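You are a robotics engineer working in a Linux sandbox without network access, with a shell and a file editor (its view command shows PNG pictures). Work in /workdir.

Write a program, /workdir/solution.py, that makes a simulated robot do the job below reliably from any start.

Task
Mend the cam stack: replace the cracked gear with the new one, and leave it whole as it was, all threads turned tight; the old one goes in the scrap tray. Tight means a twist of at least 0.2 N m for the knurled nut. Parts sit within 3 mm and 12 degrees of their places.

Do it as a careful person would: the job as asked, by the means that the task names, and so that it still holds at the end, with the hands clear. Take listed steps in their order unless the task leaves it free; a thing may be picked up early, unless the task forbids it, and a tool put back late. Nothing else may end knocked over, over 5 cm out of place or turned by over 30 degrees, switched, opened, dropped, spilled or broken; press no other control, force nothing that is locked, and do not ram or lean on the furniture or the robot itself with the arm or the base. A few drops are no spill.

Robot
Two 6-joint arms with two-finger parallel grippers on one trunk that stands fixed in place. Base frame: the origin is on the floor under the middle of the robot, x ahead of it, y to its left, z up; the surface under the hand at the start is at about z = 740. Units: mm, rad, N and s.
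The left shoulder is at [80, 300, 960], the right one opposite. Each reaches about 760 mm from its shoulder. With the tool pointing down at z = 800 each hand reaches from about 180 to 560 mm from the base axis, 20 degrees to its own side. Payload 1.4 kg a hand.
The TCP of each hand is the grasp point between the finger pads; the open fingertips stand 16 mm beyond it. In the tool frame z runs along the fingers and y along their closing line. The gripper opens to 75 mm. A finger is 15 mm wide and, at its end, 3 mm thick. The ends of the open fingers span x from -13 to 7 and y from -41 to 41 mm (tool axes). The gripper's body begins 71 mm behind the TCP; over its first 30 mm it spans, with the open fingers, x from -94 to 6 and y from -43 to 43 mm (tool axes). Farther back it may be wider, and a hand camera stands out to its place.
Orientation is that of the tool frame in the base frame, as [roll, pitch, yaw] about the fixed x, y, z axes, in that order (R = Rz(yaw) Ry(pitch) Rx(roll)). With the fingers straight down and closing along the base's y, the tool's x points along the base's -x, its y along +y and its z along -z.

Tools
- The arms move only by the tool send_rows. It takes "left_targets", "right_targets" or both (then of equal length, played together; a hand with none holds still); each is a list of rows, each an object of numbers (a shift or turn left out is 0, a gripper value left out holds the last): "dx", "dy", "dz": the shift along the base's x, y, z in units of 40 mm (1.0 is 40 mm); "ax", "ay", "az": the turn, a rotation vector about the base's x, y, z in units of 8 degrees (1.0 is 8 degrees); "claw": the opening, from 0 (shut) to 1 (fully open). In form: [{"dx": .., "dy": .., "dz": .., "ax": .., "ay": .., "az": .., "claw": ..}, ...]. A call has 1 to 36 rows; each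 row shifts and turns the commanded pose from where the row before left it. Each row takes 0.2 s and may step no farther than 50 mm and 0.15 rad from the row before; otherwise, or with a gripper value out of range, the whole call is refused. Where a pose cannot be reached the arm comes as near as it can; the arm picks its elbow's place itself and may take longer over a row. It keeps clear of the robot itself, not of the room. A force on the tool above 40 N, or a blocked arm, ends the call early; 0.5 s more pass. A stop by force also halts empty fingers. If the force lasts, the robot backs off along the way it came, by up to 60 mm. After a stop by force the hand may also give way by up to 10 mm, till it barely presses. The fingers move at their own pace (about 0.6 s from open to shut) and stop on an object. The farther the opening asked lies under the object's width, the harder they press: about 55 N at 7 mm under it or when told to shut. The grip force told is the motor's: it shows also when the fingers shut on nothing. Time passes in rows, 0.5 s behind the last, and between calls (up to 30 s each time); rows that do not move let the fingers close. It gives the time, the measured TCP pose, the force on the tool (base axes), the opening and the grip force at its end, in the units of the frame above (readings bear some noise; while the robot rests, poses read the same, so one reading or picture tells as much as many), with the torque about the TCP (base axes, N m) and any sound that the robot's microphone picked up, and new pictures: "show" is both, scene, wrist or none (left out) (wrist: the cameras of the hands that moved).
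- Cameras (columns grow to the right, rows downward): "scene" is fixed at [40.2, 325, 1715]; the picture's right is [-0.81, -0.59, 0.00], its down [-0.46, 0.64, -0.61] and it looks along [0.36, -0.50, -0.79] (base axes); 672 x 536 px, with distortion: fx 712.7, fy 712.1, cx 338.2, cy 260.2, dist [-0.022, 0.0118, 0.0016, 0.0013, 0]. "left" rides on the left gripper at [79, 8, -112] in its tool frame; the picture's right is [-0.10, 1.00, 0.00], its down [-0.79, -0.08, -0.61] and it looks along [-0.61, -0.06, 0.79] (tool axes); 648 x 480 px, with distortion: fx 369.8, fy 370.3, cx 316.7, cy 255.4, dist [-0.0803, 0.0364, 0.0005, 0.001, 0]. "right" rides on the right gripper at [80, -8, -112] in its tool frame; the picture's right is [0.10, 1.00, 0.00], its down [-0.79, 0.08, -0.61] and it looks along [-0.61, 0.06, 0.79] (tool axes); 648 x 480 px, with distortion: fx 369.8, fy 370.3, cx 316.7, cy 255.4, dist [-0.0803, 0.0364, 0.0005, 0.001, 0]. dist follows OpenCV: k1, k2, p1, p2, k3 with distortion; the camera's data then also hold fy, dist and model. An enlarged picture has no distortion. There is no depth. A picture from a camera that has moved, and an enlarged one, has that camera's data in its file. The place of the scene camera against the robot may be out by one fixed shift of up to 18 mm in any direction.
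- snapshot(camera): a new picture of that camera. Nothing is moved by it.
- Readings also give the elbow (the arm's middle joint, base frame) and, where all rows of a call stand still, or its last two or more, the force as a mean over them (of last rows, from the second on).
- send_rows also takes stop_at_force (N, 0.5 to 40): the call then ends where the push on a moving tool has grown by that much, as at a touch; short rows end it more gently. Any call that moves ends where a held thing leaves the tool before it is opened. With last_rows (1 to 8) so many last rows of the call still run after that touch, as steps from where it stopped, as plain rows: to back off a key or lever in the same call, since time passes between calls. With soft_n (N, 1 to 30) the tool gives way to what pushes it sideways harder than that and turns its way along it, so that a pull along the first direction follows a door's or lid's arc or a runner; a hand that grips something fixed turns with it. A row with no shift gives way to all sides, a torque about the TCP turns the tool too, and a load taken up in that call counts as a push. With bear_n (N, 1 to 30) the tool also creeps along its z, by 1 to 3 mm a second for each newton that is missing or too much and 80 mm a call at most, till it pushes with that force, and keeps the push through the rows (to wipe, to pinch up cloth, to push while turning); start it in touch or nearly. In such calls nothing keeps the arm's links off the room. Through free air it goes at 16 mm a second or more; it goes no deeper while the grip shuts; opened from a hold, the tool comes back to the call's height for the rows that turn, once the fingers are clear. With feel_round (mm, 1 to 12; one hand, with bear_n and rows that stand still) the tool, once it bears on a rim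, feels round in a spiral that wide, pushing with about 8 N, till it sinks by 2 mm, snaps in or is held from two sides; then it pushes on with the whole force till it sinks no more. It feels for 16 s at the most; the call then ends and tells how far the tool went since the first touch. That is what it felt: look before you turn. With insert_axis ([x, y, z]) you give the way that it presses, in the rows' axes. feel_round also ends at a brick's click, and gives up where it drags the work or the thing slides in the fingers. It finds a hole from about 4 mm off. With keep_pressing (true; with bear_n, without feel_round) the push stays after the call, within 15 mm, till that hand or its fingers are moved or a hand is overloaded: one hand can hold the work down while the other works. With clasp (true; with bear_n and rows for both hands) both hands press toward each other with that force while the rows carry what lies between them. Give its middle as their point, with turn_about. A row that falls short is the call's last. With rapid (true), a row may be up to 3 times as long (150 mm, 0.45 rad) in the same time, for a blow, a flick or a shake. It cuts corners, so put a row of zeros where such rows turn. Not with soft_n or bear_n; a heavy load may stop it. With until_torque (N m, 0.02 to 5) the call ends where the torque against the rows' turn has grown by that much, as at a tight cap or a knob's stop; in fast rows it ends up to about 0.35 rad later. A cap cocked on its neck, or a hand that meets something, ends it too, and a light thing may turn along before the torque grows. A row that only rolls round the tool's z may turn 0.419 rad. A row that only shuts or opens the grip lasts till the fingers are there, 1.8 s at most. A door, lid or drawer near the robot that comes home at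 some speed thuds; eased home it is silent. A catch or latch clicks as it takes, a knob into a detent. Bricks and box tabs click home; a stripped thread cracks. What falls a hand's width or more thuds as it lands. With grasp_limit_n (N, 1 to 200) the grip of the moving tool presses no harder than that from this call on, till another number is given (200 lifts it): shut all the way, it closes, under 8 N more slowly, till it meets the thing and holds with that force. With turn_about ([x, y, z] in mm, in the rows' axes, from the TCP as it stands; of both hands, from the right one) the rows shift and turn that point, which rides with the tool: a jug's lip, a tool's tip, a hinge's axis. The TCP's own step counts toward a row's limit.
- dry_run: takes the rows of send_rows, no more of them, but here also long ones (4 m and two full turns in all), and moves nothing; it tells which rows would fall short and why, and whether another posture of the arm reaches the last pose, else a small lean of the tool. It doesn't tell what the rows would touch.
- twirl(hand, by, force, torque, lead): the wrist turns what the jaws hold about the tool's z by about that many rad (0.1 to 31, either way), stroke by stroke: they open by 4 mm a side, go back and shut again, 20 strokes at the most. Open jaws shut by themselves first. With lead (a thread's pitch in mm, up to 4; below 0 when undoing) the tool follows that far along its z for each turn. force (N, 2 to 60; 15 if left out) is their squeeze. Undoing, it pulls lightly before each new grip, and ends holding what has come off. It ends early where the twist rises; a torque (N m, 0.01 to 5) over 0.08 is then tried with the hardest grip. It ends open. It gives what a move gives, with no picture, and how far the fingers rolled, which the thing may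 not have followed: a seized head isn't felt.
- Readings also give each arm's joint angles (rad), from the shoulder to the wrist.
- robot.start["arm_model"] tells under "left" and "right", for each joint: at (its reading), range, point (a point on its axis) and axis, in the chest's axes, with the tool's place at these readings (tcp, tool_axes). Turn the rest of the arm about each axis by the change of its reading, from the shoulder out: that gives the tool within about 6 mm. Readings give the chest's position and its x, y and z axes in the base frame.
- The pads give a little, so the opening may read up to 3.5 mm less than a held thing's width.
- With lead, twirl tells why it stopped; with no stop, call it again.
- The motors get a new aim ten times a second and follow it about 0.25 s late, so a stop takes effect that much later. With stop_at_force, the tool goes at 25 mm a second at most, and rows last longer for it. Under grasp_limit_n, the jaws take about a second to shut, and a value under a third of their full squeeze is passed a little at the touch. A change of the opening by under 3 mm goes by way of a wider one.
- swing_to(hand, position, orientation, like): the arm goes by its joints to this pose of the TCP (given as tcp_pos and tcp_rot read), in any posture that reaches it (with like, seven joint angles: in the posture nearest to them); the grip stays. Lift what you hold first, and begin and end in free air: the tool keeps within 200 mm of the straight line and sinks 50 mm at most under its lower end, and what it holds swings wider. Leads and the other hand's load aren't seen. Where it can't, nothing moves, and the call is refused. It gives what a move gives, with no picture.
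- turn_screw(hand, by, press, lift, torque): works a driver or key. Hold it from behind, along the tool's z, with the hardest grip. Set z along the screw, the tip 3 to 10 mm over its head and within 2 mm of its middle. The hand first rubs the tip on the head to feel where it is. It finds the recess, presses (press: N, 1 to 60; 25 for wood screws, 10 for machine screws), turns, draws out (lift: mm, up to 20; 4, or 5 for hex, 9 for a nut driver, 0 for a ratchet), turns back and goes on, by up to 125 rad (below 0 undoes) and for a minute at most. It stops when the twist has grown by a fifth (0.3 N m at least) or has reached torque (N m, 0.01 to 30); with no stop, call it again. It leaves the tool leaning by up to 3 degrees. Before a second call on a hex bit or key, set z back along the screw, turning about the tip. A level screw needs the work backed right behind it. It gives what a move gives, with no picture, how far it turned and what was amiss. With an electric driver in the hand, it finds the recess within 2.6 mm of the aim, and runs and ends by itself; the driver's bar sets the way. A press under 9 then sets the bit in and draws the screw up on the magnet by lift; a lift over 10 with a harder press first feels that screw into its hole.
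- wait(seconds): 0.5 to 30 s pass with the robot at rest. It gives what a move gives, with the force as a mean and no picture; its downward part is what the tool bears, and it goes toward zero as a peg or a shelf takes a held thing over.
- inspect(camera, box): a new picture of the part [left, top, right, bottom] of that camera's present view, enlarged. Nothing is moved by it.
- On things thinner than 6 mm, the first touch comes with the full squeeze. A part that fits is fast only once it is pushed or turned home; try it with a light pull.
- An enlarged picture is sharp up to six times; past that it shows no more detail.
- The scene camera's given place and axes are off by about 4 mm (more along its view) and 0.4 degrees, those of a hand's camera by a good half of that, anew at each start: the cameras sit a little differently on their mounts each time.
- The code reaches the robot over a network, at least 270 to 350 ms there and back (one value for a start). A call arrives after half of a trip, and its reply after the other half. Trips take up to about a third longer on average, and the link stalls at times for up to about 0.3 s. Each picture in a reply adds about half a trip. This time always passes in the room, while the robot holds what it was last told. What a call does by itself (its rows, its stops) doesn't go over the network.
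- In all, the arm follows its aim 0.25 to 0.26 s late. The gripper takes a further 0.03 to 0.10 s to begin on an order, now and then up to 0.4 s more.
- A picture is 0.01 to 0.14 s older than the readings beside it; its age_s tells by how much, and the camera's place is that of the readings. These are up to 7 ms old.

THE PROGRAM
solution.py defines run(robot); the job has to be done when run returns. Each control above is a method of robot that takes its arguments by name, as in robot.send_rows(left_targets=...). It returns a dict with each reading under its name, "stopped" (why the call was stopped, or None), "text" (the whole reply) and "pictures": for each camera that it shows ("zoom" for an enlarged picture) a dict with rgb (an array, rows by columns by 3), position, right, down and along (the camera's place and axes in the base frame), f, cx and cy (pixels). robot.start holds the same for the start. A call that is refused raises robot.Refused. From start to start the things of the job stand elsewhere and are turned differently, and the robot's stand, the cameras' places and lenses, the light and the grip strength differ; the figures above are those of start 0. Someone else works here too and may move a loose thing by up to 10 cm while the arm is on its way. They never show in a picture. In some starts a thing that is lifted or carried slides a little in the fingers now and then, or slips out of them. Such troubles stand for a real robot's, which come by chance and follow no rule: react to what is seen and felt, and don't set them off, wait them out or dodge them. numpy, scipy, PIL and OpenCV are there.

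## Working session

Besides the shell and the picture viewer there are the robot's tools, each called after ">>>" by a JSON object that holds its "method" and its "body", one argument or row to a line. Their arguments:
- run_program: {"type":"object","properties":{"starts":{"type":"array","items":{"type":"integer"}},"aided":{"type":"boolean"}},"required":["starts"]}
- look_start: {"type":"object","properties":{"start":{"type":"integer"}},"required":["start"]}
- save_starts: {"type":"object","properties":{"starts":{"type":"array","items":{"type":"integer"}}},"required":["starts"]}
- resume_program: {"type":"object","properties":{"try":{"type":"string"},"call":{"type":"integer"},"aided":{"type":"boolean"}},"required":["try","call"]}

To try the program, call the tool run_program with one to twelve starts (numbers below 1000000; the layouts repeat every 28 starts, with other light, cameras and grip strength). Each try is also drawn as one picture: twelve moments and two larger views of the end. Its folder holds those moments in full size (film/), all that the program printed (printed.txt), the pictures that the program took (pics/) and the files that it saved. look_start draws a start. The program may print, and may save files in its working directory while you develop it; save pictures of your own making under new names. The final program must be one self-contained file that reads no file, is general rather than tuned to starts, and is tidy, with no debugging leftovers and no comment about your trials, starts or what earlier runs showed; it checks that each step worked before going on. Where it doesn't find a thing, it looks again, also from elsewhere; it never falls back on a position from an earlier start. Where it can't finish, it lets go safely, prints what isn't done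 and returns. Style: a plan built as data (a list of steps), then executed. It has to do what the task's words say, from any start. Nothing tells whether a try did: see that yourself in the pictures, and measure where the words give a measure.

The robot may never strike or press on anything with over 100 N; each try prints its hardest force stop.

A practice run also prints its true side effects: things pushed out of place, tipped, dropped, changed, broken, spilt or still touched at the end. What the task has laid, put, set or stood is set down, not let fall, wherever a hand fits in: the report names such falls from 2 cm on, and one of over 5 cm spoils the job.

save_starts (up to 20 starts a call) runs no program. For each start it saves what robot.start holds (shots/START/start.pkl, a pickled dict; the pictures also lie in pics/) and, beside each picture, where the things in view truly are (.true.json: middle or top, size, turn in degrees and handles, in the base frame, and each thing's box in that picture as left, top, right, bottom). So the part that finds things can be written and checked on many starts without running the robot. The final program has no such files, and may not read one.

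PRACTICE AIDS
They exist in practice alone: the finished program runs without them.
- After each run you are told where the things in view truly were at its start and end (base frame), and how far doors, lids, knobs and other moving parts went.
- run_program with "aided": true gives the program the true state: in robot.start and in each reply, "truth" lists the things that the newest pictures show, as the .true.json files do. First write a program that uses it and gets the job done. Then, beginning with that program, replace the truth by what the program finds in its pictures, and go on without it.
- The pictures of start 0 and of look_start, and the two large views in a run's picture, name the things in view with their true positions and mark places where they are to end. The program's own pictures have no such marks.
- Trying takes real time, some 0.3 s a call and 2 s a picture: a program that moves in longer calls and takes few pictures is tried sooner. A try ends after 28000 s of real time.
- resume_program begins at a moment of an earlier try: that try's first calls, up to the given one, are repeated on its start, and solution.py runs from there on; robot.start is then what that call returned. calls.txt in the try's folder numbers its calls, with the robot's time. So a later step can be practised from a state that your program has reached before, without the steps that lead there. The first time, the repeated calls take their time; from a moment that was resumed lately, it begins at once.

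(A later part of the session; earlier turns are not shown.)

```bash
cd /workdir; cat src/e_job.py
```

```text
# ---------------------------------------------------------------- the job

WORLD = np.eye(4)
HEADING, STEEP = -35, 33
HEADINGS = range(-100, 150, 5)
LEANS = (-33, 41)
HOVER = TABLE + 50
IDLE_PLACE = np.array([300.0, 340.0, 1030.0])
SQUEEZE, HARDEST = 35, 200
TIGHT, SLIPPING = 0.38, 0.3     # N m at the wrist: enough at once, and enough if weak fingers slip at it for long
# How well a thing's pose is known: mm along x, y and z, then rad about them.
RESTING = (30, 30, 0.3, 0.005, 0.005, 1)
THREADED = (0.4, 0.4, 0.3, 0.005, 0.005, 1)
CLIMBING = (0.25, 0.25, 3, 0.01, 0.01, 1)
PERCHED = (3, 3, 0.3, 0.02, 0.02, 1)
HELD = (0.4, 0.4, 1, 0.015, 0.015, 1)
SPOTS = sorted(((x, y) for x in range(-204, 69, 17) for y in range(-229, 170, 17)),
               key=lambda p: np.hypot(p[0] + 68, p[1] + 110))
SIGHTINGS = [((-70, 0, 940), 0, 5), ((-20, 20, 905), -45, 10), ((-10, -20, 905), 70, 8), ((0, 0, 900), 110, 10)]
LOOKOUTS = [(x, y, heading) for x in (-200, -100, 10) for y, heading in ((-190, -15), (90, 15))]


@dataclass(eq=False)
class Part:
    """A thing of the job: what it may be, the height of its top on the stack, and where it was last seen."""
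    shapes: list
    seat: float = None
    X: np.ndarray = None
    lost: bool = False

    @property
    def shape(self):
        return self.shapes[0]

    @property
    def on_shaft(self):
        return not self.lost and np.hypot(*self.X[:2, 3]) < 8

    @property
    def depth(self):
        """How far down its wall the fingertips go."""
        return 9 if self.shape is NUT else min(0.53 * self.shape.height, 6.5)

    def held_well(self, depth):
        """Deep enough to hold; on the stack, not so deep that the next cam would come along."""
        return 2.7 < depth < self.shape.height - (2.6 if self.on_shaft and self.shape in CAMS else 0.5)

    @property
    def opening(self):
        return 2 * self.shape.radius + 15


def shaft(above):
    """The bodies of what sticks out of a part whose top is at this height."""
    pieces = ((SHOULDER, tube(6.4, above, SHOULDER)), (KEY_TOP, box((-9.3, -5), (-2.3, 2.3), (above + 1, KEY_TOP))),
              (STUD_TOP - 1, tube(4.3, max(above, SHOULDER), STUD_TOP)))
    return [body for top, body in pieces if above < top]


def less_shaft(view, X):
    return view.without(WORLD, shaft(X[2, 3] if np.hypot(*X[:2, 3]) < 8 else BOSS))


def spare_stud(T):
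    """T, or so much higher that the gripper's underside stays off the stud."""
    return raised(T, max(0, UNDERSIDE + 2 - apply(inv(T), (0, 0, STUD_TOP))[2]))


def clearance(points, X, half, radius, top, wall=np.inf):
    """How far the points keep from an upright block with round corners, which is hollow if it has a wall."""
    P = apply(inv(X), points)
    d = abs(P[:, :2]) - half
    outside = norm(np.maximum(d, 0), axis=1) + np.minimum(d.max(1), 0) - radius
    return np.max([outside, -wall - outside, P[:, 2] - top], axis=0).min()


def stack_hides(X, T):
    """Whether the stack stands between X and the camera of the hand at T."""
    line = np.linspace(X[:3, 3], apply(T, MOUNT[:3, 3]), 20)
    return ((norm(line[:, :2], axis=1) < 45) & (line[:, 2] < STUD_TOP + 15)).any()


def about(A, B, mm, degrees):
    d = offset(A, B)
    return norm(d[:3]) < mm and norm(d[3:]) < rad(degrees)


class Job:
    def __init__(self, robot):
        self.arm = Arm(robot)
        stacked = lambda shapes, seat: Part(list(shapes), seat, flat(0, 0, seat))
        self.old, self.plate, self.nut = stacked([OLD_GEAR], 790), stacked([PLATE], 858), stacked([NUT], 872.5)
        self.cams = [stacked(CAMS, seat) for seat in range(800, 851, 10)]
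        self.new, self.tray = Part([NEW_GEAR], 790, WORLD, True), Part([TRAY], None, WORLD, True)
        self.parts = [self.old, self.new, *self.cams, self.plate, self.nut, self.tray]
        self.held = self.grip = None
        self.lean, self.askew = 10, False

    # ------------------------------------------------------------ seeing

    def top(self):
        return max((p for p in self.parts if p.on_shaft and p is not self.held), key=lambda p: p.X[2, 3], default=None)

    def placed(self, skip=None):
        """The things known to lie on the table."""
        return [p for p in self.parts if not (p.lost or p.on_shaft or p is self.held or p is skip)]

    def measure(self, view, shape, X, spread, reach=8, turned=None):
        """Where a thing is that should be at X to within spread, or None. What stands still also teaches the arm."""
        view = less_shaft(view, X)
        guess, score = spot_part(view, shape, X, reach, turned or shape.swing)
        if score < 0.27:
            return None
        if shape is TRAY:
            return guess
        fit = fit_part(view, shape, guess)
        loose = spread in (HELD, RESTING)
        if fit.share < 0.45 or fit.count < 55 or not (loose or about(X, fit.X, 7, 180)):
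            return None
        X = X @ flat(0, 0, 0, yaw_of(inv(X) @ fit.X))
        if spread is not HELD:
            self.arm.learn(view, fit, X, spread)
        return blend(X, spread, fit, loose)

    def less_stack(self, view):
        top = self.top()
        return view.without(WORLD, [tube(26, BASE_TOP + 10, top.X[2, 3] if top else BOSS), *shaft(BOSS), *WORM])

    def sight_base(self, view, reach=0):
        X = flat(0, 0, BASE_TOP)
        guess, score = spot_base(view, X, reach) if reach else (X, 1)
        fit = fit_base(view if reach else self.less_stack(view), guess)
        if score > 0.2 and fit.count > 25 and fit.share > 0.45:
            self.arm.learn(view, fit, X, np.r_[[0.2] * 3, [0.001] * 3], trusted=True)
            return True

    def sight(self):
        """Look, and correct the grip and the arm by what shows. Returns the view less the hand and its load."""
        view = self.arm.view()
        if self.held:
            shape, X = self.held.shape, self.arm.tool() @ self.grip
            seen = self.measure(view, shape, X, HELD)
            if seen is None:
                seen = self.measure(view, shape, X, HELD, 16, 180)
            if seen is not None:
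                X, self.grip = seen, inv(self.arm.tool()) @ seen
            view = view.without(X, [shape.body])
        self.sight_base(view)
        return view

    def seen(self, view, part, guesses, spread, reach=8, turned=None):
        """Whether the part shows at the best of these poses. If so, note where, and for a cam, which one it is."""
        options = [(shape, X) for shape in part.shapes for X in guesses]
        shape, X = options[0]
        if len(options) > 1:
            scores = [spot_part(less_shaft(view, X), shape, X, reach, turned or shape.swing)[1] for shape, X in options]
            shape, X = options[np.argmax(scores)]
            if len(part.shapes) > 1 and max(scores) < 0.48:
                return False
        X = self.measure(view, shape, X, spread, reach, turned)
        if X is not None:
            part.X, part.lost = X, False
            for cam in self.cams:
                cam.shapes = [other for other in cam.shapes if (other is shape) == (cam is part)]
        return X is not None

    def seen_again(self, view, part, turned=180):
        """Whether the part is still about where it was."""
        if not part.on_shaft:
            return self.seen(self.less_stack(view), part, [part.X], RESTING, 14, turned)
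        if part.shape is not NUT and abs(part.X[2, 3] - part.seat) < 2:
            return self.seen(view, part, [flat(0, 0, part.seat)], THREADED)
        return self.seen(view, part, [flat(0, 0, part.X[2, 3], yaw_of(part.X))], CLIMBING)

    def seen_on_shaft(self, part):
        """Look for a part at every height where it can come to rest on the shaft."""
        self.travel(hand_at((0, 0, 900), HEADING, self.lean))
        seat = min(part.seat - part.shape.height, THREAD_TOP)
        feet = [foot for foot in (seat, seat + 8, KEY_TOP, SHOULDER, THREAD_TOP, STUD_TOP) if foot >= seat]
        return self.seen(self.sight(), part, [flat(0, 0, foot + part.shape.height) for foot in feet], CLIMBING, 6, 180)

    def find(self, part):
        """Search from here, then from places ever farther from where the part was last."""
        shape, ruled_out = part.shape, [box((-300, 400), (KIT_BORDER + 40, 700), [TABLE])]
        part.lost = True
        if part.X[2, 3] > BOSS and np.hypot(*part.X[:2, 3]) < 40 and self.seen_on_shaft(part):
            return
        lookouts = sorted(LOOKOUTS, key=lambda p: np.hypot(p[0] + 40 - part.X[0, 3], p[1] - part.X[1, 3]))
        for lookout in (None, *lookouts):
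            if lookout:
                self.travel(hand_at((*lookout[:2], 930), lookout[2], self.lean))
            known = [apply(p.X, p.shape.body) for p in self.placed(self.tray)]
            view = self.less_stack(self.sight()).without(WORLD, ruled_out + known * (part is self.nut))
            X = flat(*apply(view.T, (0, 0, 0.8 * (view.T[2, 3] - TABLE)))[:2], TABLE + shape.height)
            spots = [spot_nut(view, X, 200) if s is NUT else spot_part(view, s, X, 200, 180) for s in part.shapes]
            X, score = max(spots, key=lambda spot: spot[1])
            if score > 0.35:
                if self.seen_lying(X) if part is self.nut else self.seen_close_up(part, X):
                    return
                ruled_out.append(apply(X, shape.body))
        raise Trouble(f"the {shape.name} is nowhere to be seen")

    def close_up(self, shape, X, heading, lean):
        """A look at what lies at X, from as near to that heading and lean as the hand can get; or None."""
        options = ((abs(h - heading) + 4 * abs(tilt - lean) + 50 * k, T)
                   for h in HEADINGS[::2] for tilt in (self.lean, 2, 22, 33, 39)
                   for k, T in enumerate(self.facing(hand_axes(h, tilt), shape, X)) if not stack_hides(X, T))
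        T = self.choose(options)
        if T is not None:
            self.travel(T, None if self.held else OPEN)
            return self.less_stack(self.sight())

    def seen_close_up(self, part, X):
        view = self.close_up(part.shape, X, 0, self.lean)
        return view is not None and self.seen(view, part, [X], RESTING, 25, 180)

    def seen_lying(self, X):
        """Tell how the nut lies near X, from a flat look and a steep one."""
        scores = 0
        for heading, lean in ((50, 39), (-30, 2)):
            view = self.close_up(NUT, X, heading, lean)
            if view is None:
                return False
            more, poses = zip(*lies_of_nut(view, X))
            scores += np.array(more)
        if scores.max() > 0.25:
            self.nut.X, self.nut.lost = poses[np.argmax(scores)], False
        return not self.nut.lost

    def facing(self, R, shape, X):
        """Poses of the hand with these axes, near to far, from which a thing at X shows just past the fingertips."""
        sight = (130 + 1.3 * shape.radius) * np.array([0, -0.42, 1])
        return [pose(X[:3, 3] - R @ apply(self.arm.mount, far * sight), R) for far in (1, 1.15, 1.35, 1.6, 1.9)]

    # ------------------------------------------------------------ moving

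    def room(self, points, skip=None):
        """How far these points keep from the known things."""
        blocks = [(WORLD, (0, 0), 27, STUD_TOP), (flat(8, 0, 0), (45, 62), 0, BASE_TOP),
                  (flat(36, 0, 0), (9, 55), 0, POST_TOP)]
        for part in self.placed(skip):
            X, top = flat(*part.X[:2, 3], 0, yaw_of(part.X)), part.X[2, 3]
            blocks.append((X, TRAY.rim.max(0)[:2] - 8, 8, top, 3) if part is self.tray else
                          (X, (0, 0), part.shape.radius, top))
        return min((points[:, 1] - RIGHT_BORDER).min(), *(clearance(points, *block) for block in blocks))

    def outline(self, gap):
        """Points on the hand, its camera and its load, in the tool's frame."""
        cuts = np.reshape(fingers(gap), (-1, 2, 2, 3))
        load = apply(self.grip, self.held.shape.body) if self.held else np.zeros((0, 3))
        return np.r_[np.linspace(cuts[:, 0], cuts[:, 1], 3).reshape(-1, 3), HAND_BODY, load]

    def choose(self, options, gap=OPEN, skip=None):
        """The cheapest of these (cost, pose) that the hand can take, or None. Want of room adds to the cost."""
        outline, best, least = self.outline(gap), None, np.inf
        for cost, T in sorted(options, key=lambda option: option[0]):
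            if cost < least and self.arm.reaches(T):
                room = self.room(apply(T, outline), skip)
                cost += 20 * max(0, 7 - room)
                if room > 1 and cost < least:
                    best, least = T, cost
        return best

    def check(self, stopped):
        if self.held and self.arm.gap < 2 * self.held.shape.radius - 11:
            part, self.held = self.held, None
            part.X, part.lost = self.arm.tool() @ self.grip, True
            raise Trouble(f"the {part.shape.name} slipped from the fingers")
        if stopped:
            raise Trouble(stopped)

    def travel(self, goal, gap=None):
        """Up, across at the least height that clears all things, and down; the fingers move while it is up."""
        arm = self.arm
        start, outline = arm.tool(), np.r_[self.outline(arm.gap), self.outline(gap or arm.gap)]
        outline = outline[outline[:, 2] > -180]
        for height in np.arange(HOVER, 960, 12):
            ends = [arm.eased(raised(T, max(0, height - tip_height(T)))) for T in (start, goal)]
            up, over = (arm.true(q, arm.x) for q in ends)
            count = int(max(norm(offset(up, over)[:3]) / 40, norm(offset(up, over)[3:]) / 0.13)) + 1
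            if all(self.room(apply(arm.true(q, arm.x), outline)) > 7 for q in np.linspace(*ends, 4 * count + 1)):
                break
        rise = int(abs(up[2, 3] - start[2, 3]) / 30) + 1
        way = [arm.reading(between(start, up, (k + 1) / rise)) for k in range(rise)]
        self.check(arm.send(way + [arm.links.forward(q) for q in np.linspace(*ends, count + 1)[1:]]))
        if gap and abs(gap - arm.gap) > 2:
            self.check(arm.send([gap]))
        self.check(arm.glide(arm.true(arm.eased(goal), arm.x), 25))

    def settle(self, goal, within=1.0, tries=3, step=8):
        """Go to the goal by the readings. Returns how far the hand stays off it."""
        for _ in range(tries):
            if norm(self.arm.miss(goal) * (1, 1, 0.8)) < within:
                break
            self.check(self.arm.glide(goal, step))
        return self.arm.miss(goal)

    def release(self):
        part, self.held = self.held, None
        part.X = self.arm.tool() @ self.grip
        self.check(self.arm.send([part.opening]))

    # ------------------------------------------------------------ taking and placing

    def grasp_for(self, part):
        """The hand's pose on a part, so that it will have the usual heading when the keyway faces the key."""
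        yaw = yaw_of(part.X)
        X = flat(*part.X[:3, 3], yaw) if part.on_shaft else part.X

        def grasp(heading, lean):
            return X @ hand_at((0, 0, -part.depth), heading - yaw, lean)
< truncated lines 314-428 >
...(raised(T, 25))
        if self.settle(raised(T, -1), 1.5, 2)[2] < -6:
            raise Trouble(f"the {part.shape.name} meets something")
        self.release()
        part.X = flat(*part.X[:2, 3], floor + part.shape.height, yaw_of(part.X))
        self.check(self.arm.glide(raised(T, 40), 20))
        part.lost = not self.seen_again(self.sight(), part)

    def free_spots(self, taken=()):
        """Places on the mat with room for a part, and for the hand that takes it up again."""
        for x, y in SPOTS:
            if self.room(np.array([(x, y, TABLE)])) > 39 and all(np.hypot(x - u, y - v) > 50 for u, v in taken):
                later = hand_at((x, y, TABLE + 5), HEADING, self.lean)
                if self.arm.reaches(later) and self.room(apply(later, self.outline(OPEN))) > 7:
                    yield x, y

    def park(self):
        """Set the held part down on a free spot of the mat, turned for an easy grip later."""
        wanted = heading_of(inv(self.grip)) if self.held is not self.nut else HEADING
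        taken = []
        for x, y in self.free_spots(taken):
            spot = flat(x, y, TABLE)
            T = self.choose((abs(wrap(h - wanted)), self.held_at(x, y, TABLE, h)) for h in HEADINGS)
            if T is not None:
                if is_free(self.preview(T, NEW_GEAR, spot), spot, 35):
                    return self.set_down(self.held_at(x, y, TABLE, heading_of(T)), TABLE)
                taken.append((x, y))
        raise Trouble("there is no free spot on the mat")

    def into_tray(self):
        """The hand's pose that rests the held part in the tray: in the middle and level, if the arm reaches."""
        options = ((abs(h) + 4 * np.hypot(x, y) + 8 * abs(tilt),
                    self.held_at(*apply(self.tray.X, (x, y, 0))[:2], TRAY_FLOOR, h, tilt))
                   for x in (0, -18, 18) for y in (0, -10, 10) for tilt in (0, 4, 8, 12, -8, -16)
                   for h in range(-60, 91, 15))
        return self.choose(options, self.held.opening)

    def in_tray(self, part):
        inside = TRAY.rim.max(0)[:2] - 20
        return not (part.lost or self.tray.lost) and (abs(apply(inv(self.tray.X), part.X[:3, 3])[:2]) < inside).all()

    def threading_pose(self, foot, yaw=0):
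        """The hand's pose that holds the part on the shaft's axis with its foot at this height."""
        heading = heading_of(inv(self.grip)) if self.held is not self.nut else HEADING
        return self.held_at(0, 0, foot, heading + yaw)

    def grip_suits(self):
        T = self.threading_pose(STUD_TOP + 7)
        return abs(heading_of(T) - HEADING) < 27 and self.arm.reaches(T) and -T[2, 2] > np.cos(rad(25))

    def align(self, foot, yaw=0):
        """Bring the held part over the shaft's axis, by sight."""
        for _ in range(4):
            view, top = self.sight(), self.top()
            if top:
                self.seen_again(view, top)
            goal = self.threading_pose(foot, yaw)
            if norm(self.arm.miss(goal) * (1, 1, 0.3)) < 0.7 and about(goal, self.arm.tool(), 5, 2):
                break
            self.check(self.arm.glide(goal, 5))
            self.settle(goal, 0.6)

    def lower_past(self, edge, foot):
        """Lower the held part's foot past an edge of the shaft. Returns the yaw at which it went."""
        part = self.held
        for yaw in (0, 0, 7, -7, 0, 14, -14) if edge == KEY_TOP else (0,) * 6:
            if self.settle(self.threading_pose(foot, yaw), 1.5, 2, 5)[2] > -3:
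                return yaw
            view = self.arm.view()
            self.sight_base(view.without(self.arm.tool() @ self.grip, [part.shape.body]))
            X = self.arm.tool() @ self.grip
            if abs(X[2, 3] - part.shape.height - edge) < 2.5:
                X = self.measure(view, part.shape, raised(X, edge + part.shape.height - X[2, 3]), PERCHED)
                self.grip = self.grip if X is None else inv(self.arm.tool()) @ X
            self.settle(self.threading_pose(edge + 4), 1)
            self.align(edge + 3)
        self.draw_off()
        self.park()
        raise Trouble(f"the {part.shape.name} does not go onto the shaft")

    # ------------------------------------------------------------ turning the nut

    def sweep(self):
        """The lean, and the first and last heading, of the widest stroke about the stud."""
        runs = []
        for lean in (8, 11, 5, 14):
            free = "".join("x" if all(self.arm.reaches(hand_at((0, 0, z), h, lean)) for z in (861, 879)) else " "
                           for h in HEADINGS)
            run = max(free.split(" "), key=len)
            first = HEADINGS[free.index(run)]
            runs.append((min(len(run), 34), -abs(lean - 8), lean, first, first + 5 * len(run) - 5))
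        return max(runs)[2:]

    def close_on_nut(self, heading, lean, force):
        """Turn the open hand back to this heading, look at the nut and grip it."""
        arm, nut = self.arm, self.nut

        def grasp(heading, above=0):
            return hand_at((0, 0, max(nut.X[2, 3] - nut.depth, SHOULDER + 6.5) + above), heading, lean)

        if norm(arm.miss(grasp(heading_of(arm.tool())))) < 14:
            headings = np.linspace(heading_of(arm.tool()), heading, 11)
            self.check(arm.send([nut.opening, *(arm.reading(grasp(h, 3)) for h in headings)], rapid=True))
        else:
            self.travel(grasp(heading, nut.depth + 12), nut.opening)
        if not self.seen_again(self.sight(), nut):
            raise Trouble("the nut is not to be seen")
        self.settle(grasp(heading), 1.5, 4)
        self.check(arm.shut(force))
        if abs(arm.gap - 25) > 4:
            raise Trouble("the fingers missed the nut")

    def stroke(self, first, last, lean, push, **options):
        """Turn the gripped nut from one heading to the other, following its thread."""
        arm = self.arm
        height = tip_height(arm.tool()) - push
        headings = np.linspace(first, last, int(abs(last - first) / (20 if options.get("rapid") else 8)) + 2)[1:]
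        way = [hand_at((0, 0, height + PITCH * (h - first) / 360), h, lean) for h in headings]
        return arm.send([arm.reading(T) for T in way], **options)

    # ------------------------------------------------------------ the steps

    def make_room(self):
        """The other hand only has to keep out of the way."""
        robot = self.arm.robot
        shift = (IDLE_PLACE - robot.start[IDLE_HAND + "_tcp_pos"]) / 40 / 10
        reply = robot.send_rows(**{IDLE_HAND + "_targets": [dict(zip(("dx", "dy", "dz"), shift.tolist()))] * 10})
        if norm(IDLE_PLACE - reply[IDLE_HAND + "_tcp_pos"]) > 50:
            print("The idle hand did not get all the way aside.")

    def survey(self):
        """Find the stack, and learn the arm's errors from several sides of it."""
        arm = self.arm
        for place in (None, (-60, 0), (-60, -120), (-60, 120), (-160, 0)):
            if place:
                self.travel(hand_at((*place, 960), 0, 15))
            if self.sight_base(arm.view(), 200):
                break
        else:
            raise Trouble("the stack is nowhere to be seen")
        count = 0
        for sighting in SIGHTINGS:
            self.travel(hand_at(*sighting))
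            view = arm.view()
            count += bool(self.sight_base(view, 40)) + bool(self.sight_base(view))
            self.seen(view, self.nut, [flat(0, 0, self.nut.seat)], THREADED)
        if count < 5:
            raise Trouble("the stack's base is not to be seen")
        self.lean = next((lean for lean in (10, 13, 16) if arm.reaches(hand_at((0, 0, 892), HEADING, lean - 1))), 19)

    def unscrew(self):
        arm, nut = self.arm, self.nut
        lean, first, last = self.sweep()
        for count in range(40):
            seated = nut.X[2, 3] < nut.seat + 1
            self.close_on_nut(first, lean, 35 if seated else 15)
            grip = inv(arm.tool()) @ nut.X
            self.stroke(first, last, lean, -1, **({"until_torque": 1.5} if seated else {"rapid": True}))
            nut.X = raised(nut.X, PITCH * (heading_of(arm.tool()) - first) / 360)
            if nut.X[2, 3] > THREAD_TOP + NUT.height - 2.5 or count > 15:
                before = arm.tool()
                arm.glide(raised(before, 8), 5)
                if arm.tool()[2, 3] > before[2, 3] + 3.5 and arm.gap > 20:
                    self.held, self.grip = nut, grip
                    return self.draw_off()
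                arm.glide(before, 8)
        raise Trouble("the nut does not come off")

    def set_aside(self, part):
        self.take(part)
        self.park()

    def scrap(self, part):
        tray = self.tray
        if not self.held and self.in_tray(part):
            return
        self.take(part)
        for _ in range(4):
            if tray.lost:
                self.find(tray)
            X, T = tray.X, self.into_tray()
            if T is None:
                self.park()
                raise Trouble("the tray is out of reach")
            tray.lost = not self.seen_again(self.preview(T, TRAY, X), tray)
            T = self.into_tray()
            if T is not None and not tray.lost and about(X, tray.X, 10, 20):
                self.set_down(T, TRAY_FLOOR)
                break
        if self.held or not self.in_tray(part):
            raise Trouble(f"the {part.shape.name} is not in the tray")

    def fit(self, part):
        """Thread a part onto the shaft and lower it to its seat; the nut, to the start of the thread."""
        seat = THREAD_TOP if part is self.nut else part.seat - part.shape.height
        for _ in range(4):
            self.take(part)
            if self.grip_suits():
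                break
            self.park()
        else:
            raise Trouble(f"no grip on the {part.shape.name} suits the shaft")
        self.travel(self.threading_pose(STUD_TOP + 9))
        self.align(STUD_TOP + 4)
        yaw = 0
        for edge in (STUD_TOP, SHOULDER, KEY_TOP):
            if edge > seat:
                yaw = self.lower_past(edge, max(edge - 6, seat))
        self.settle(spare_stud(self.threading_pose(seat - 1, yaw)), 1.5, 2)
        self.release()
        self.check(self.arm.glide(raised(self.arm.tool(), 14)))
        part.X = flat(0, 0, seat + part.shape.height)
        if not self.seen(self.sight(), part, [part.X], CLIMBING) or abs(part.X[2, 3] - part.shape.height - seat) > 2:
            part.lost = True
            raise Trouble(f"the {part.shape.name} is not on its seat")

    def ease_round(self, last):
        """Turn the gripped nut on in small steps, never backward. Returns whether it came to stand fast."""
        arm, twists = self.arm, [0]
        while arm.gap > 20 and heading_of(arm.tool()) > last:
            step = 2 if arm.twist > TIGHT / 2 else 6
            aim = arm.true(arm.links.inverse(arm.aim), arm.x)
            self.check(arm.send([arm.reading(flat(0, 0, -PITCH * step / 360, -step) @ aim)]))
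            twists.append(arm.twist)
            if arm.twist > TIGHT:
                self.check(arm.send([]))
            if arm.twist > TIGHT or min(twists[-6:]) > SLIPPING:
                return True
        return False

    def tighten(self):
        """Spin the nut down with a light grip; near the plate, turn it by feel."""
        arm, nut = self.arm, self.nut
        lean, last, first = self.sweep()
        for _ in range(30):
            near = nut.X[2, 3] < nut.seat + 0.5
            self.close_on_nut(first, lean, HARDEST if near else 12)
            if not near:
                self.stroke(first, last + 10, lean, 2, rapid=True)
            elif self.ease_round(last + 10):
                return self.check(arm.send([nut.opening]))
            nut.X = raised(nut.X, PITCH * (heading_of(arm.tool()) - first) / 360)
        raise Trouble("the nut does not get tight")

    def check_stack(self):
        """A nut that has dragged the plate round does not hold, and it leaves the top cams askew."""
        cam = self.cams[-1]
        self.travel(hand_at((0, 0, cam.seat + 17), HEADING, self.lean), cam.opening)
        view = self.sight().without(WORLD, [apply(flat(0, 0, p.seat), p.shape.body) for p in (self.plate, self.nut)])
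        guess, _ = spot_part(view, cam.shape, flat(0, 0, cam.seat), 4, 24)
        fit = fit_part(view, cam.shape, flat(0, 0, cam.seat, yaw_of(guess)))
        if fit.count < 55:
            raise Trouble("the top cam is not to be seen")
        self.askew = abs(yaw_of(fit.X)) > 9.5 or yaw_of(fit.X) < yaw_of(cam.X) - 4
        cam.X = flat(0, 0, cam.seat, yaw_of(fit.X))

    def withdraw(self):
        self.travel(hand_at((-150, -60, 930), 0, self.lean), OPEN)

    def recover(self):
        """After a trouble: empty fingers open, so that nothing is dragged along."""
        if not self.held:
            self.arm.send([68])


def strip(job):
    return [("unscrew the nut", job.unscrew),
            ("set the nut aside", job.set_aside, job.nut),
            ("set the pressure plate aside", job.set_aside, job.plate),
            *((f"set cam {k + 1} aside", job.set_aside, cam) for k, cam in reversed(list(enumerate(job.cams))))]


def build(job):
    return [*((f"fit cam {k + 1}", job.fit, cam) for k, cam in enumerate(job.cams)),
            ("fit the pressure plate", job.fit, job.plate),
            ("put the nut on", job.fit, job.nut),
            ("tighten the nut", job.tighten),
            ("check the stack", job.check_stack)]


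def plan(job):
    """The steps in their order: (what it does, the method, its arguments)."""
    return [("move the other hand aside", job.make_room),
            ("find the stack", job.survey),
            ("find the new gear", job.find, job.new),
            ("find the scrap tray", job.find, job.tray),
            *strip(job),
            ("scrap the cracked gear", job.scrap, job.old),
            ("fit the new gear", job.fit, job.new),
            *build(job)]


def attempt(job, name, step, *arguments):
    for _ in range(8):
        try:
            step(*arguments)
            return True
        except Trouble as trouble:
            print(f"{name}: {trouble}")
            job.recover()
    return False


def execute(job, steps):
    """Do the steps in their order. Returns the names of those that are not done."""
    for k, step in enumerate(steps):
        if not attempt(job, *step):
            return [name for name, *_ in steps[k:]]
    return []


def run(robot):
    job = Job(robot)
    undone = execute(job, plan(job))
    for _ in range(2):
        if job.askew and not undone:
            print("The cams were dragged askew, so the stack is built anew.")
            undone = execute(job, strip(job) + build(job))
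    if job.held:
        attempt(job, "let go", job.park)
    attempt(job, "clear the hand", job.withdraw)
    if undone or job.askew:
        print("Not done:", "; ".join(undone or ["set the cams straight under a tight nut"]))
    else:
        print("The cam stack is mended.")
```

```bash
cd /workdir; cat src/d_arm.py
```

```text
# ---------------------------------------------------------------- the arm

HAND, IDLE_HAND = "right", "left"
TIP = np.array([0, 0, 16.0])


class Trouble(Exception):
    """Something went wrong that a new attempt may mend."""


def hand_at(p, heading, lean):
    """The tool's pose with the middle of the fingertips at p."""
    R = hand_axes(heading, lean)
    return pose(p - R @ TIP, R)


def raised(T, by):
    return flat(0, 0, by) @ T


def tip_height(T):
    return apply(T, TIP)[2]


def heading_of(T):
    return wrap(yaw_of(T) + 180)


class Arm:
    """One arm, moved in the stack's frame. From its pictures it learns how its readings err.

    The errors x are those of a Kalman filter. For each joint: an offset, a slope and a bow over its
    angle, its play, and a rest that fades as it moves. Then the shift to the stack's frame, and a
    nudge to the camera's mount."""
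    MIDDLE = rad([25, 40, 70, 70, 90, 30])
    SPREAD = np.r_[0.03, 0.03, 0.04, 0.04, 0.02, 0.02, [0.02] * 5, 0.01, [0.015] * 5, 0.01,
                   0.002, 0.001, 0.001, 0.001, 0.002, 0.002, [0.002] * 6, 200, 200, 2, [0.4] * 3, [0.003] * 3]
    REST = slice(24, 30)
    STICKING = np.array([1.2, 6.0, 3.0, 1.8, 2.0, 2.8]) / 1000

    def __init__(self, robot):
        self.robot, self.links = robot, Links(robot.start, HAND)
        self.x, self.P = np.zeros(len(self.SPREAD)), np.diag(self.SPREAD ** 2)
        self.x[18], self.x[30:32] = -0.004, (-450, 100)
        self.q, self.side, self.strain = self.MIDDLE, np.zeros(6), np.zeros(6)
        self.note(robot.start)
        self.aim = self.read
        picture = robot.start["pictures"][HAND]
        self.balance = colour_balance(picture["rgb"])
        view = View(picture, self.balance)
        self.told_mount, self.mount = inv(self.read) @ view.T, fit_mount(view)

    def note(self, reply):
        self.gap, self.twist = reply[HAND + "_finger_gap"], reply[HAND + "_torque"][2]
        self.read = pose(reply[HAND + "_tcp_pos"], euler(np.degrees(reply[HAND + "_tcp_rot"])))
        self.passed(self.links.inverse(self.read))

    def passed(self, q):
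        fade = np.exp(-norm(q - self.q) / 0.5)
        self.side, self.q = np.clip(self.side + (q - self.q) / 0.004, -1, 1), q
        self.x[self.REST] *= fade
        self.P[self.REST] *= fade
        self.P[:, self.REST] *= fade
        self.P[self.REST, self.REST] += np.diag(self.SPREAD[self.REST] ** 2) * (1 - fade ** 2)

    def errors(self, q, x):
        d = q - self.MIDDLE
        terms = [np.ones(6), np.r_[d[:5], np.sin(d[5])], np.r_[d[:5] ** 2, 1 - np.cos(d[5])], self.side, np.ones(6)]
        return (terms * x[:30].reshape(5, 6)).sum(0)

    def true(self, q, x):
        return pose(x[30:33]) @ self.links.forward(q + self.errors(q, x))

    def tool(self):
        return self.true(self.q, self.x)

    def camera(self, x):
        return nudged(self.true(self.q, x) @ self.mount, x[33:])

    def joints(self, T):
        """What the joints read when the tool truly is at T."""
        q = self.links.inverse(pose(-self.x[30:33]) @ T)
        return q - self.errors(q - self.errors(q, self.x), self.x)

    def reading(self, T):
        return self.links.forward(self.joints(T))

    def reaches(self, T):
        """Within the joints' ranges and clear of the trunk, which needs more room the more the tool leans."""
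        q = self.joints(T)
        read = self.links.forward(q)
        nearest = np.interp(180 - tilt_of(read), (0, 10, 33), (228, 286, 332))
        return self.links.margin(q) > 4 and apply(read, TIP)[0] > nearest

    def eased(self, T):
        """The joints for T; where that is too far off, the tool leans outward about its tips."""
        tip = apply(T, TIP)
        x, y, _ = tip - self.links.base - self.x[30:33]
        for lean in rad(np.arange(0, 31, 3)):
            q = self.joints(pose(tip, turn(lean * np.array([y, -x, 0]) / np.hypot(x, y))) @ pose(-tip) @ T)
            if np.array_equal(q[1:4], self.links.within(q)[1:4]):
                break
        return self.links.within(q)

    def view(self):
        view = View(self.robot.snapshot(camera=HAND)["pictures"][HAND], self.balance)
        self.read = view.T @ inv(self.told_mount)
        self.passed(self.links.inverse(self.read))
        view.T = self.camera(self.x)
        pieces = [np.r_[a, b] for cuts in fingers(self.gap) for a, b in zip(cuts, cuts[1:])]
        return view.without(self.tool(), [*pieces, box((-100, 12), (-70, 70), (UNDERSIDE + 1, -90))])

    def learn(self, view, fit, X, spread, trusted=False):
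        """Take in that a thing which stands at X, to within spread, was seen as in this fit."""
        seen = inv(view.T) @ fit.X

        def miss(x):
            return offset(X, self.camera(x) @ seen)

        y, J = miss(self.x), jacobian(miss, self.x, self.SPREAD / 1000)
        S = J @ self.P @ J.T + 2 * fit.cov + np.diag(np.square(spread))
        surprise = y @ np.linalg.solve(S, y)
        if surprise < 18 or trusted:
            gain = self.P @ J.T @ inv(S * max(1, surprise / 16))
            self.x, self.P = self.x - gain @ y, self.P - gain @ J @ self.P
            view.T[:] = self.camera(self.x)
            fit.X = view.T @ seen

    def send(self, way, **options):
        """Lead the aim along a way of poses as read and of openings. Returns why it stopped, if it did."""
        rows, passes = [], []
        for T in way:
            if np.isscalar(T):
                rows.append({"claw": min(T / OPEN, 1.0)})
                continue
            q = self.links.within(self.links.inverse(T))
            T = self.links.forward(q)
            shift, swing = T[:3, 3] - self.aim[:3, 3], turn_of(T[:3, :3] @ self.aim[:3, :3].T)
            count = int(max(norm(shift) / 48, norm(swing) / (0.42 if options.get("rapid") else 0.145))) + 1
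            row = dict(zip(("dx", "dy", "dz", "ax", "ay", "az"), (np.r_[shift / 40, swing / rad(8)] / count).tolist()))
            rows += [row] * count
            passes.append(q)
            self.strain = np.clip(self.strain + (q - self.links.inverse(self.aim)) / self.STICKING, -1, 1)
            self.aim = T
        rows.append({})
        for first in range(0, len(rows), 36):
            reply = self.robot.send_rows(**{HAND + "_targets": rows[first:first + 36]}, **options)
            stopped = reply["stopped"] or next((key for key in reply if "out of reach" in key), None)
            if stopped:
                self.note(reply)
                self.aim, self.strain = self.read, np.zeros(6)
                return stopped
        for q in passes[:-2]:
            self.passed(q)
        self.note(reply)

    def glide(self, goal, step=10.0):
        """Straight to the goal, by step mm a row. The joints stick, so each is aimed somewhat beyond it."""
        q = self.joints(goal)
        need = np.clip((q - self.q) / 0.002, -1, 1)
        lead = self.links.inverse(self.aim) - self.q + self.STICKING * (need - abs(need) * self.strain)
        beyond = offset(self.links.forward(q), self.links.forward(q + lead))
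        end = self.links.forward(q + lead / max(1, norm(beyond[:3]) / 16, norm(beyond[3:]) / 0.05))
        count = int(norm(end[:3, 3] - self.aim[:3, 3]) / step) + 1
        return self.send([between(self.aim, end, (k + 1) / count) for k in range(count)])

    def shut(self, force):
        """Let the strain off the joints first, or the jolt of the grip would shift the hand."""
        q = (self.links.inverse(self.aim) - self.STICKING * self.strain + self.q) / 2
        return self.send([self.links.forward(q), 0], grasp_limit_n=force)

    def miss(self, goal):
        return goal[:3, 3] - self.tool()[:3, 3]
```

```bash
cd /workdir; sed -n 305,435p src/e_job.py
```

```text
    # ------------------------------------------------------------ taking and placing

    def grasp_for(self, part):
        """The hand's pose on a part, so that it will have the usual heading when the keyway faces the key."""
        yaw = yaw_of(part.X)
        X = flat(*part.X[:3, 3], yaw) if part.on_shaft else part.X

        def grasp(heading, lean):
            return X @ hand_at((0, 0, -part.depth), heading - yaw, lean)

        if part.on_shaft:
            T = grasp(HEADING, self.lean)
            return spare_stud(grasp(0, STEEP) if part is self.old or T[2, 3] < spare_stud(T)[2, 3] - 2.5 else T)
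        wanted = HEADING + (yaw if part is not self.nut else 0)
        usual = STEEP if part is self.old else self.lean
        options = ((abs(wrap(h - wanted)) + 4 * abs(lean - usual), grasp(h, lean))
                   for h in HEADINGS for lean in range(usual % 4, 42, 4))
        T = self.choose(options, part.opening, part)
        if T is None:
            raise Trouble(f"the hand cannot get at the {part.shape.name}")
        return T

    def take(self, part):
        arm = self.arm
        if self.held is part:
            return
        looked = False
        for _ in range(7):
            if part.lost:
                self.find(part)
            if part is self.nut and tilt_of(part.X) > 30:
                self.turn_nut_over()
                continue
            T = self.grasp_for(part)
            hover = raised(T, part.depth + 14 if part.on_shaft else HOVER - TABLE - 10)
            if looked and about(hover, arm.tool(), 9, 12):
                break
            self.travel(hover, part.opening)
            looked = self.seen_again(self.sight(), part)
            part.lost = not looked
        else:
            raise Trouble(f"the {part.shape.name} is not where it seemed to be")
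        self.settle(T, 1.3, 5)
        self.check(arm.shut(SQUEEZE))
        if abs(arm.gap - 2 * part.shape.radius + 2) > 7:
            part.lost = True
            raise Trouble(f"the fingers missed the {part.shape.name}")
        self.seen_again(self.sight(), part, part.shape.swing)
        if not part.held_well(-apply(inv(part.X) @ arm.tool(), TIP)[2]):
            raise Trouble(f"the fingers came to the wrong height on the {part.shape.name}")
        self.held, self.grip = part, inv(arm.tool()) @ part.X
        if part.on_shaft:
            self.draw_off()

    def turn_nut_over(self):
        """Grip the tumbled nut across its head and swing it as far toward upright as the hand can lean."""
        arm, nut = self.arm, self.nut
        tilt, facing = tilt_of(nut.X), np.degrees(np.arctan2(nut.X[1, 2], nut.X[0, 2]))
        ways = [(h, 1) for h in HEADINGS] + [(h, -1) for h in HEADINGS] if tilt > 150 else [
            (wrap(facing), 1), (wrap(facing + 180), -1)]

        def grasp(heading, lean):
            T = hand_at(apply(nut.X, (0, 0, -NUT.wall / 2)), heading, lean) @ flat(0, 0, 7)
            return raised(T, max(0, TABLE + 1.5 - apply(T, self.outline(nut.opening))[:, 2].min()))

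        def swung(lean, way):
            return np.clip(lean + way * tilt, *LEANS)

        options = [(abs(h - 25) / 10 + max(lean, 0) / 3 - abs(swung(lean, way) - lean), grasp(h, lean), h, lean, way)
                   for h, way in ways for lean in np.linspace(*LEANS, 8)]
        T = self.choose((option[:2] for option in options), nut.opening, nut)
        if T is None:
            raise Trouble("the hand cannot get at the tumbled nut")
        heading, lean, way = next(option[2:] for option in options if option[1] is T)
        self.travel(raised(T, 35), nut.opening)
        lies = lies_of_nut(self.less_stack(self.sight()), nut.X, 12)
        score, X = max(lies, key=lambda lie: lie[1][:3, 2] @ nut.X[:3, 2])
        nut.X = X if score > 0.04 else nut.X
        self.settle(grasp(heading, lean), 1.3, 4)
        nut.lost = True
        self.check(arm.shut(SQUEEZE))
        if abs(arm.gap - 25) > 4:
            raise Trouble("the fingers missed the tumbled nut")
        self.held, self.grip = nut, inv(arm.tool()) @ nut.X
        try:
            lowered = (raised(T, TABLE + 1 - apply(T, self.outline(arm.gap))[:, 2].min())
                       for spot, _ in zip(self.free_spots(), range(12))
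                       for T in (hand_at((*spot, TABLE), h, swung(lean, way)) for h in HEADINGS[::3]))
            T = self.choose((abs(heading_of(T)) + k / 3, T) for k, T in enumerate(lowered))
            T = arm.tool() if T is None else T
            self.travel(raised(T, 20))
            self.settle(T, 1.5, 2)
            self.release()
        finally:
            self.held = None
        self.check(arm.glide(raised(T, 45), 20))

    def draw_off(self):
        """Lift the held part off the shaft."""
        part, T = self.held, self.arm.tool()
        X = T @ self.grip
        goal = flat(-X[0, 3], -X[1, 3], STUD_TOP + 9 + part.shape.height - X[2, 3]) @ T
        self.check(self.arm.glide(goal, 9))
        if self.arm.miss(goal)[2] > 4 and self.settle(goal)[2] > 4:
            self.release()
            part.lost = True
            raise Trouble(f"the {part.shape.name} sticks on the shaft")

    def held_at(self, x, y, floor, heading, tilt=0):
        """The hand's pose, with that heading, that rests the part on this floor, level or tilted by more lean."""
        shape = self.held.shape
        X = flat(x, y, floor + shape.height + shape.radius * abs(np.sin(rad(tilt))), heading)
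        return X @ pose(R=euler((0, -tilt, 0))) @ flat(0, 0, 0, -heading_of(inv(self.grip))) @ inv(self.grip)

    def preview(self, T, shape, X):
        """Go where the camera sees past the load to X, with the hand turned as in T, and look."""
        views = self.facing(T[:3, :3], shape, X)
        T = self.choose(((50 * k, T) for k, T in enumerate(views)), self.arm.gap)
        self.travel(raised(views[-1], 40) if T is None else T)
        return self.less_stack(self.sight())

    def set_down(self, T, floor):
        part = self.held
        self.travel(raised(T, 25))
        if self.settle(raised(T, -1), 1.5, 2)[2] < -6:
            raise Trouble(f"the {part.shape.name} meets something")
        self.release()
        part.X = flat(*part.X[:2, 3], floor + part.shape.height, yaw_of(part.X))
        self.check(self.arm.glide(raised(T, 40), 20))
        part.lost = not self.seen_again(self.sight(), part)
```

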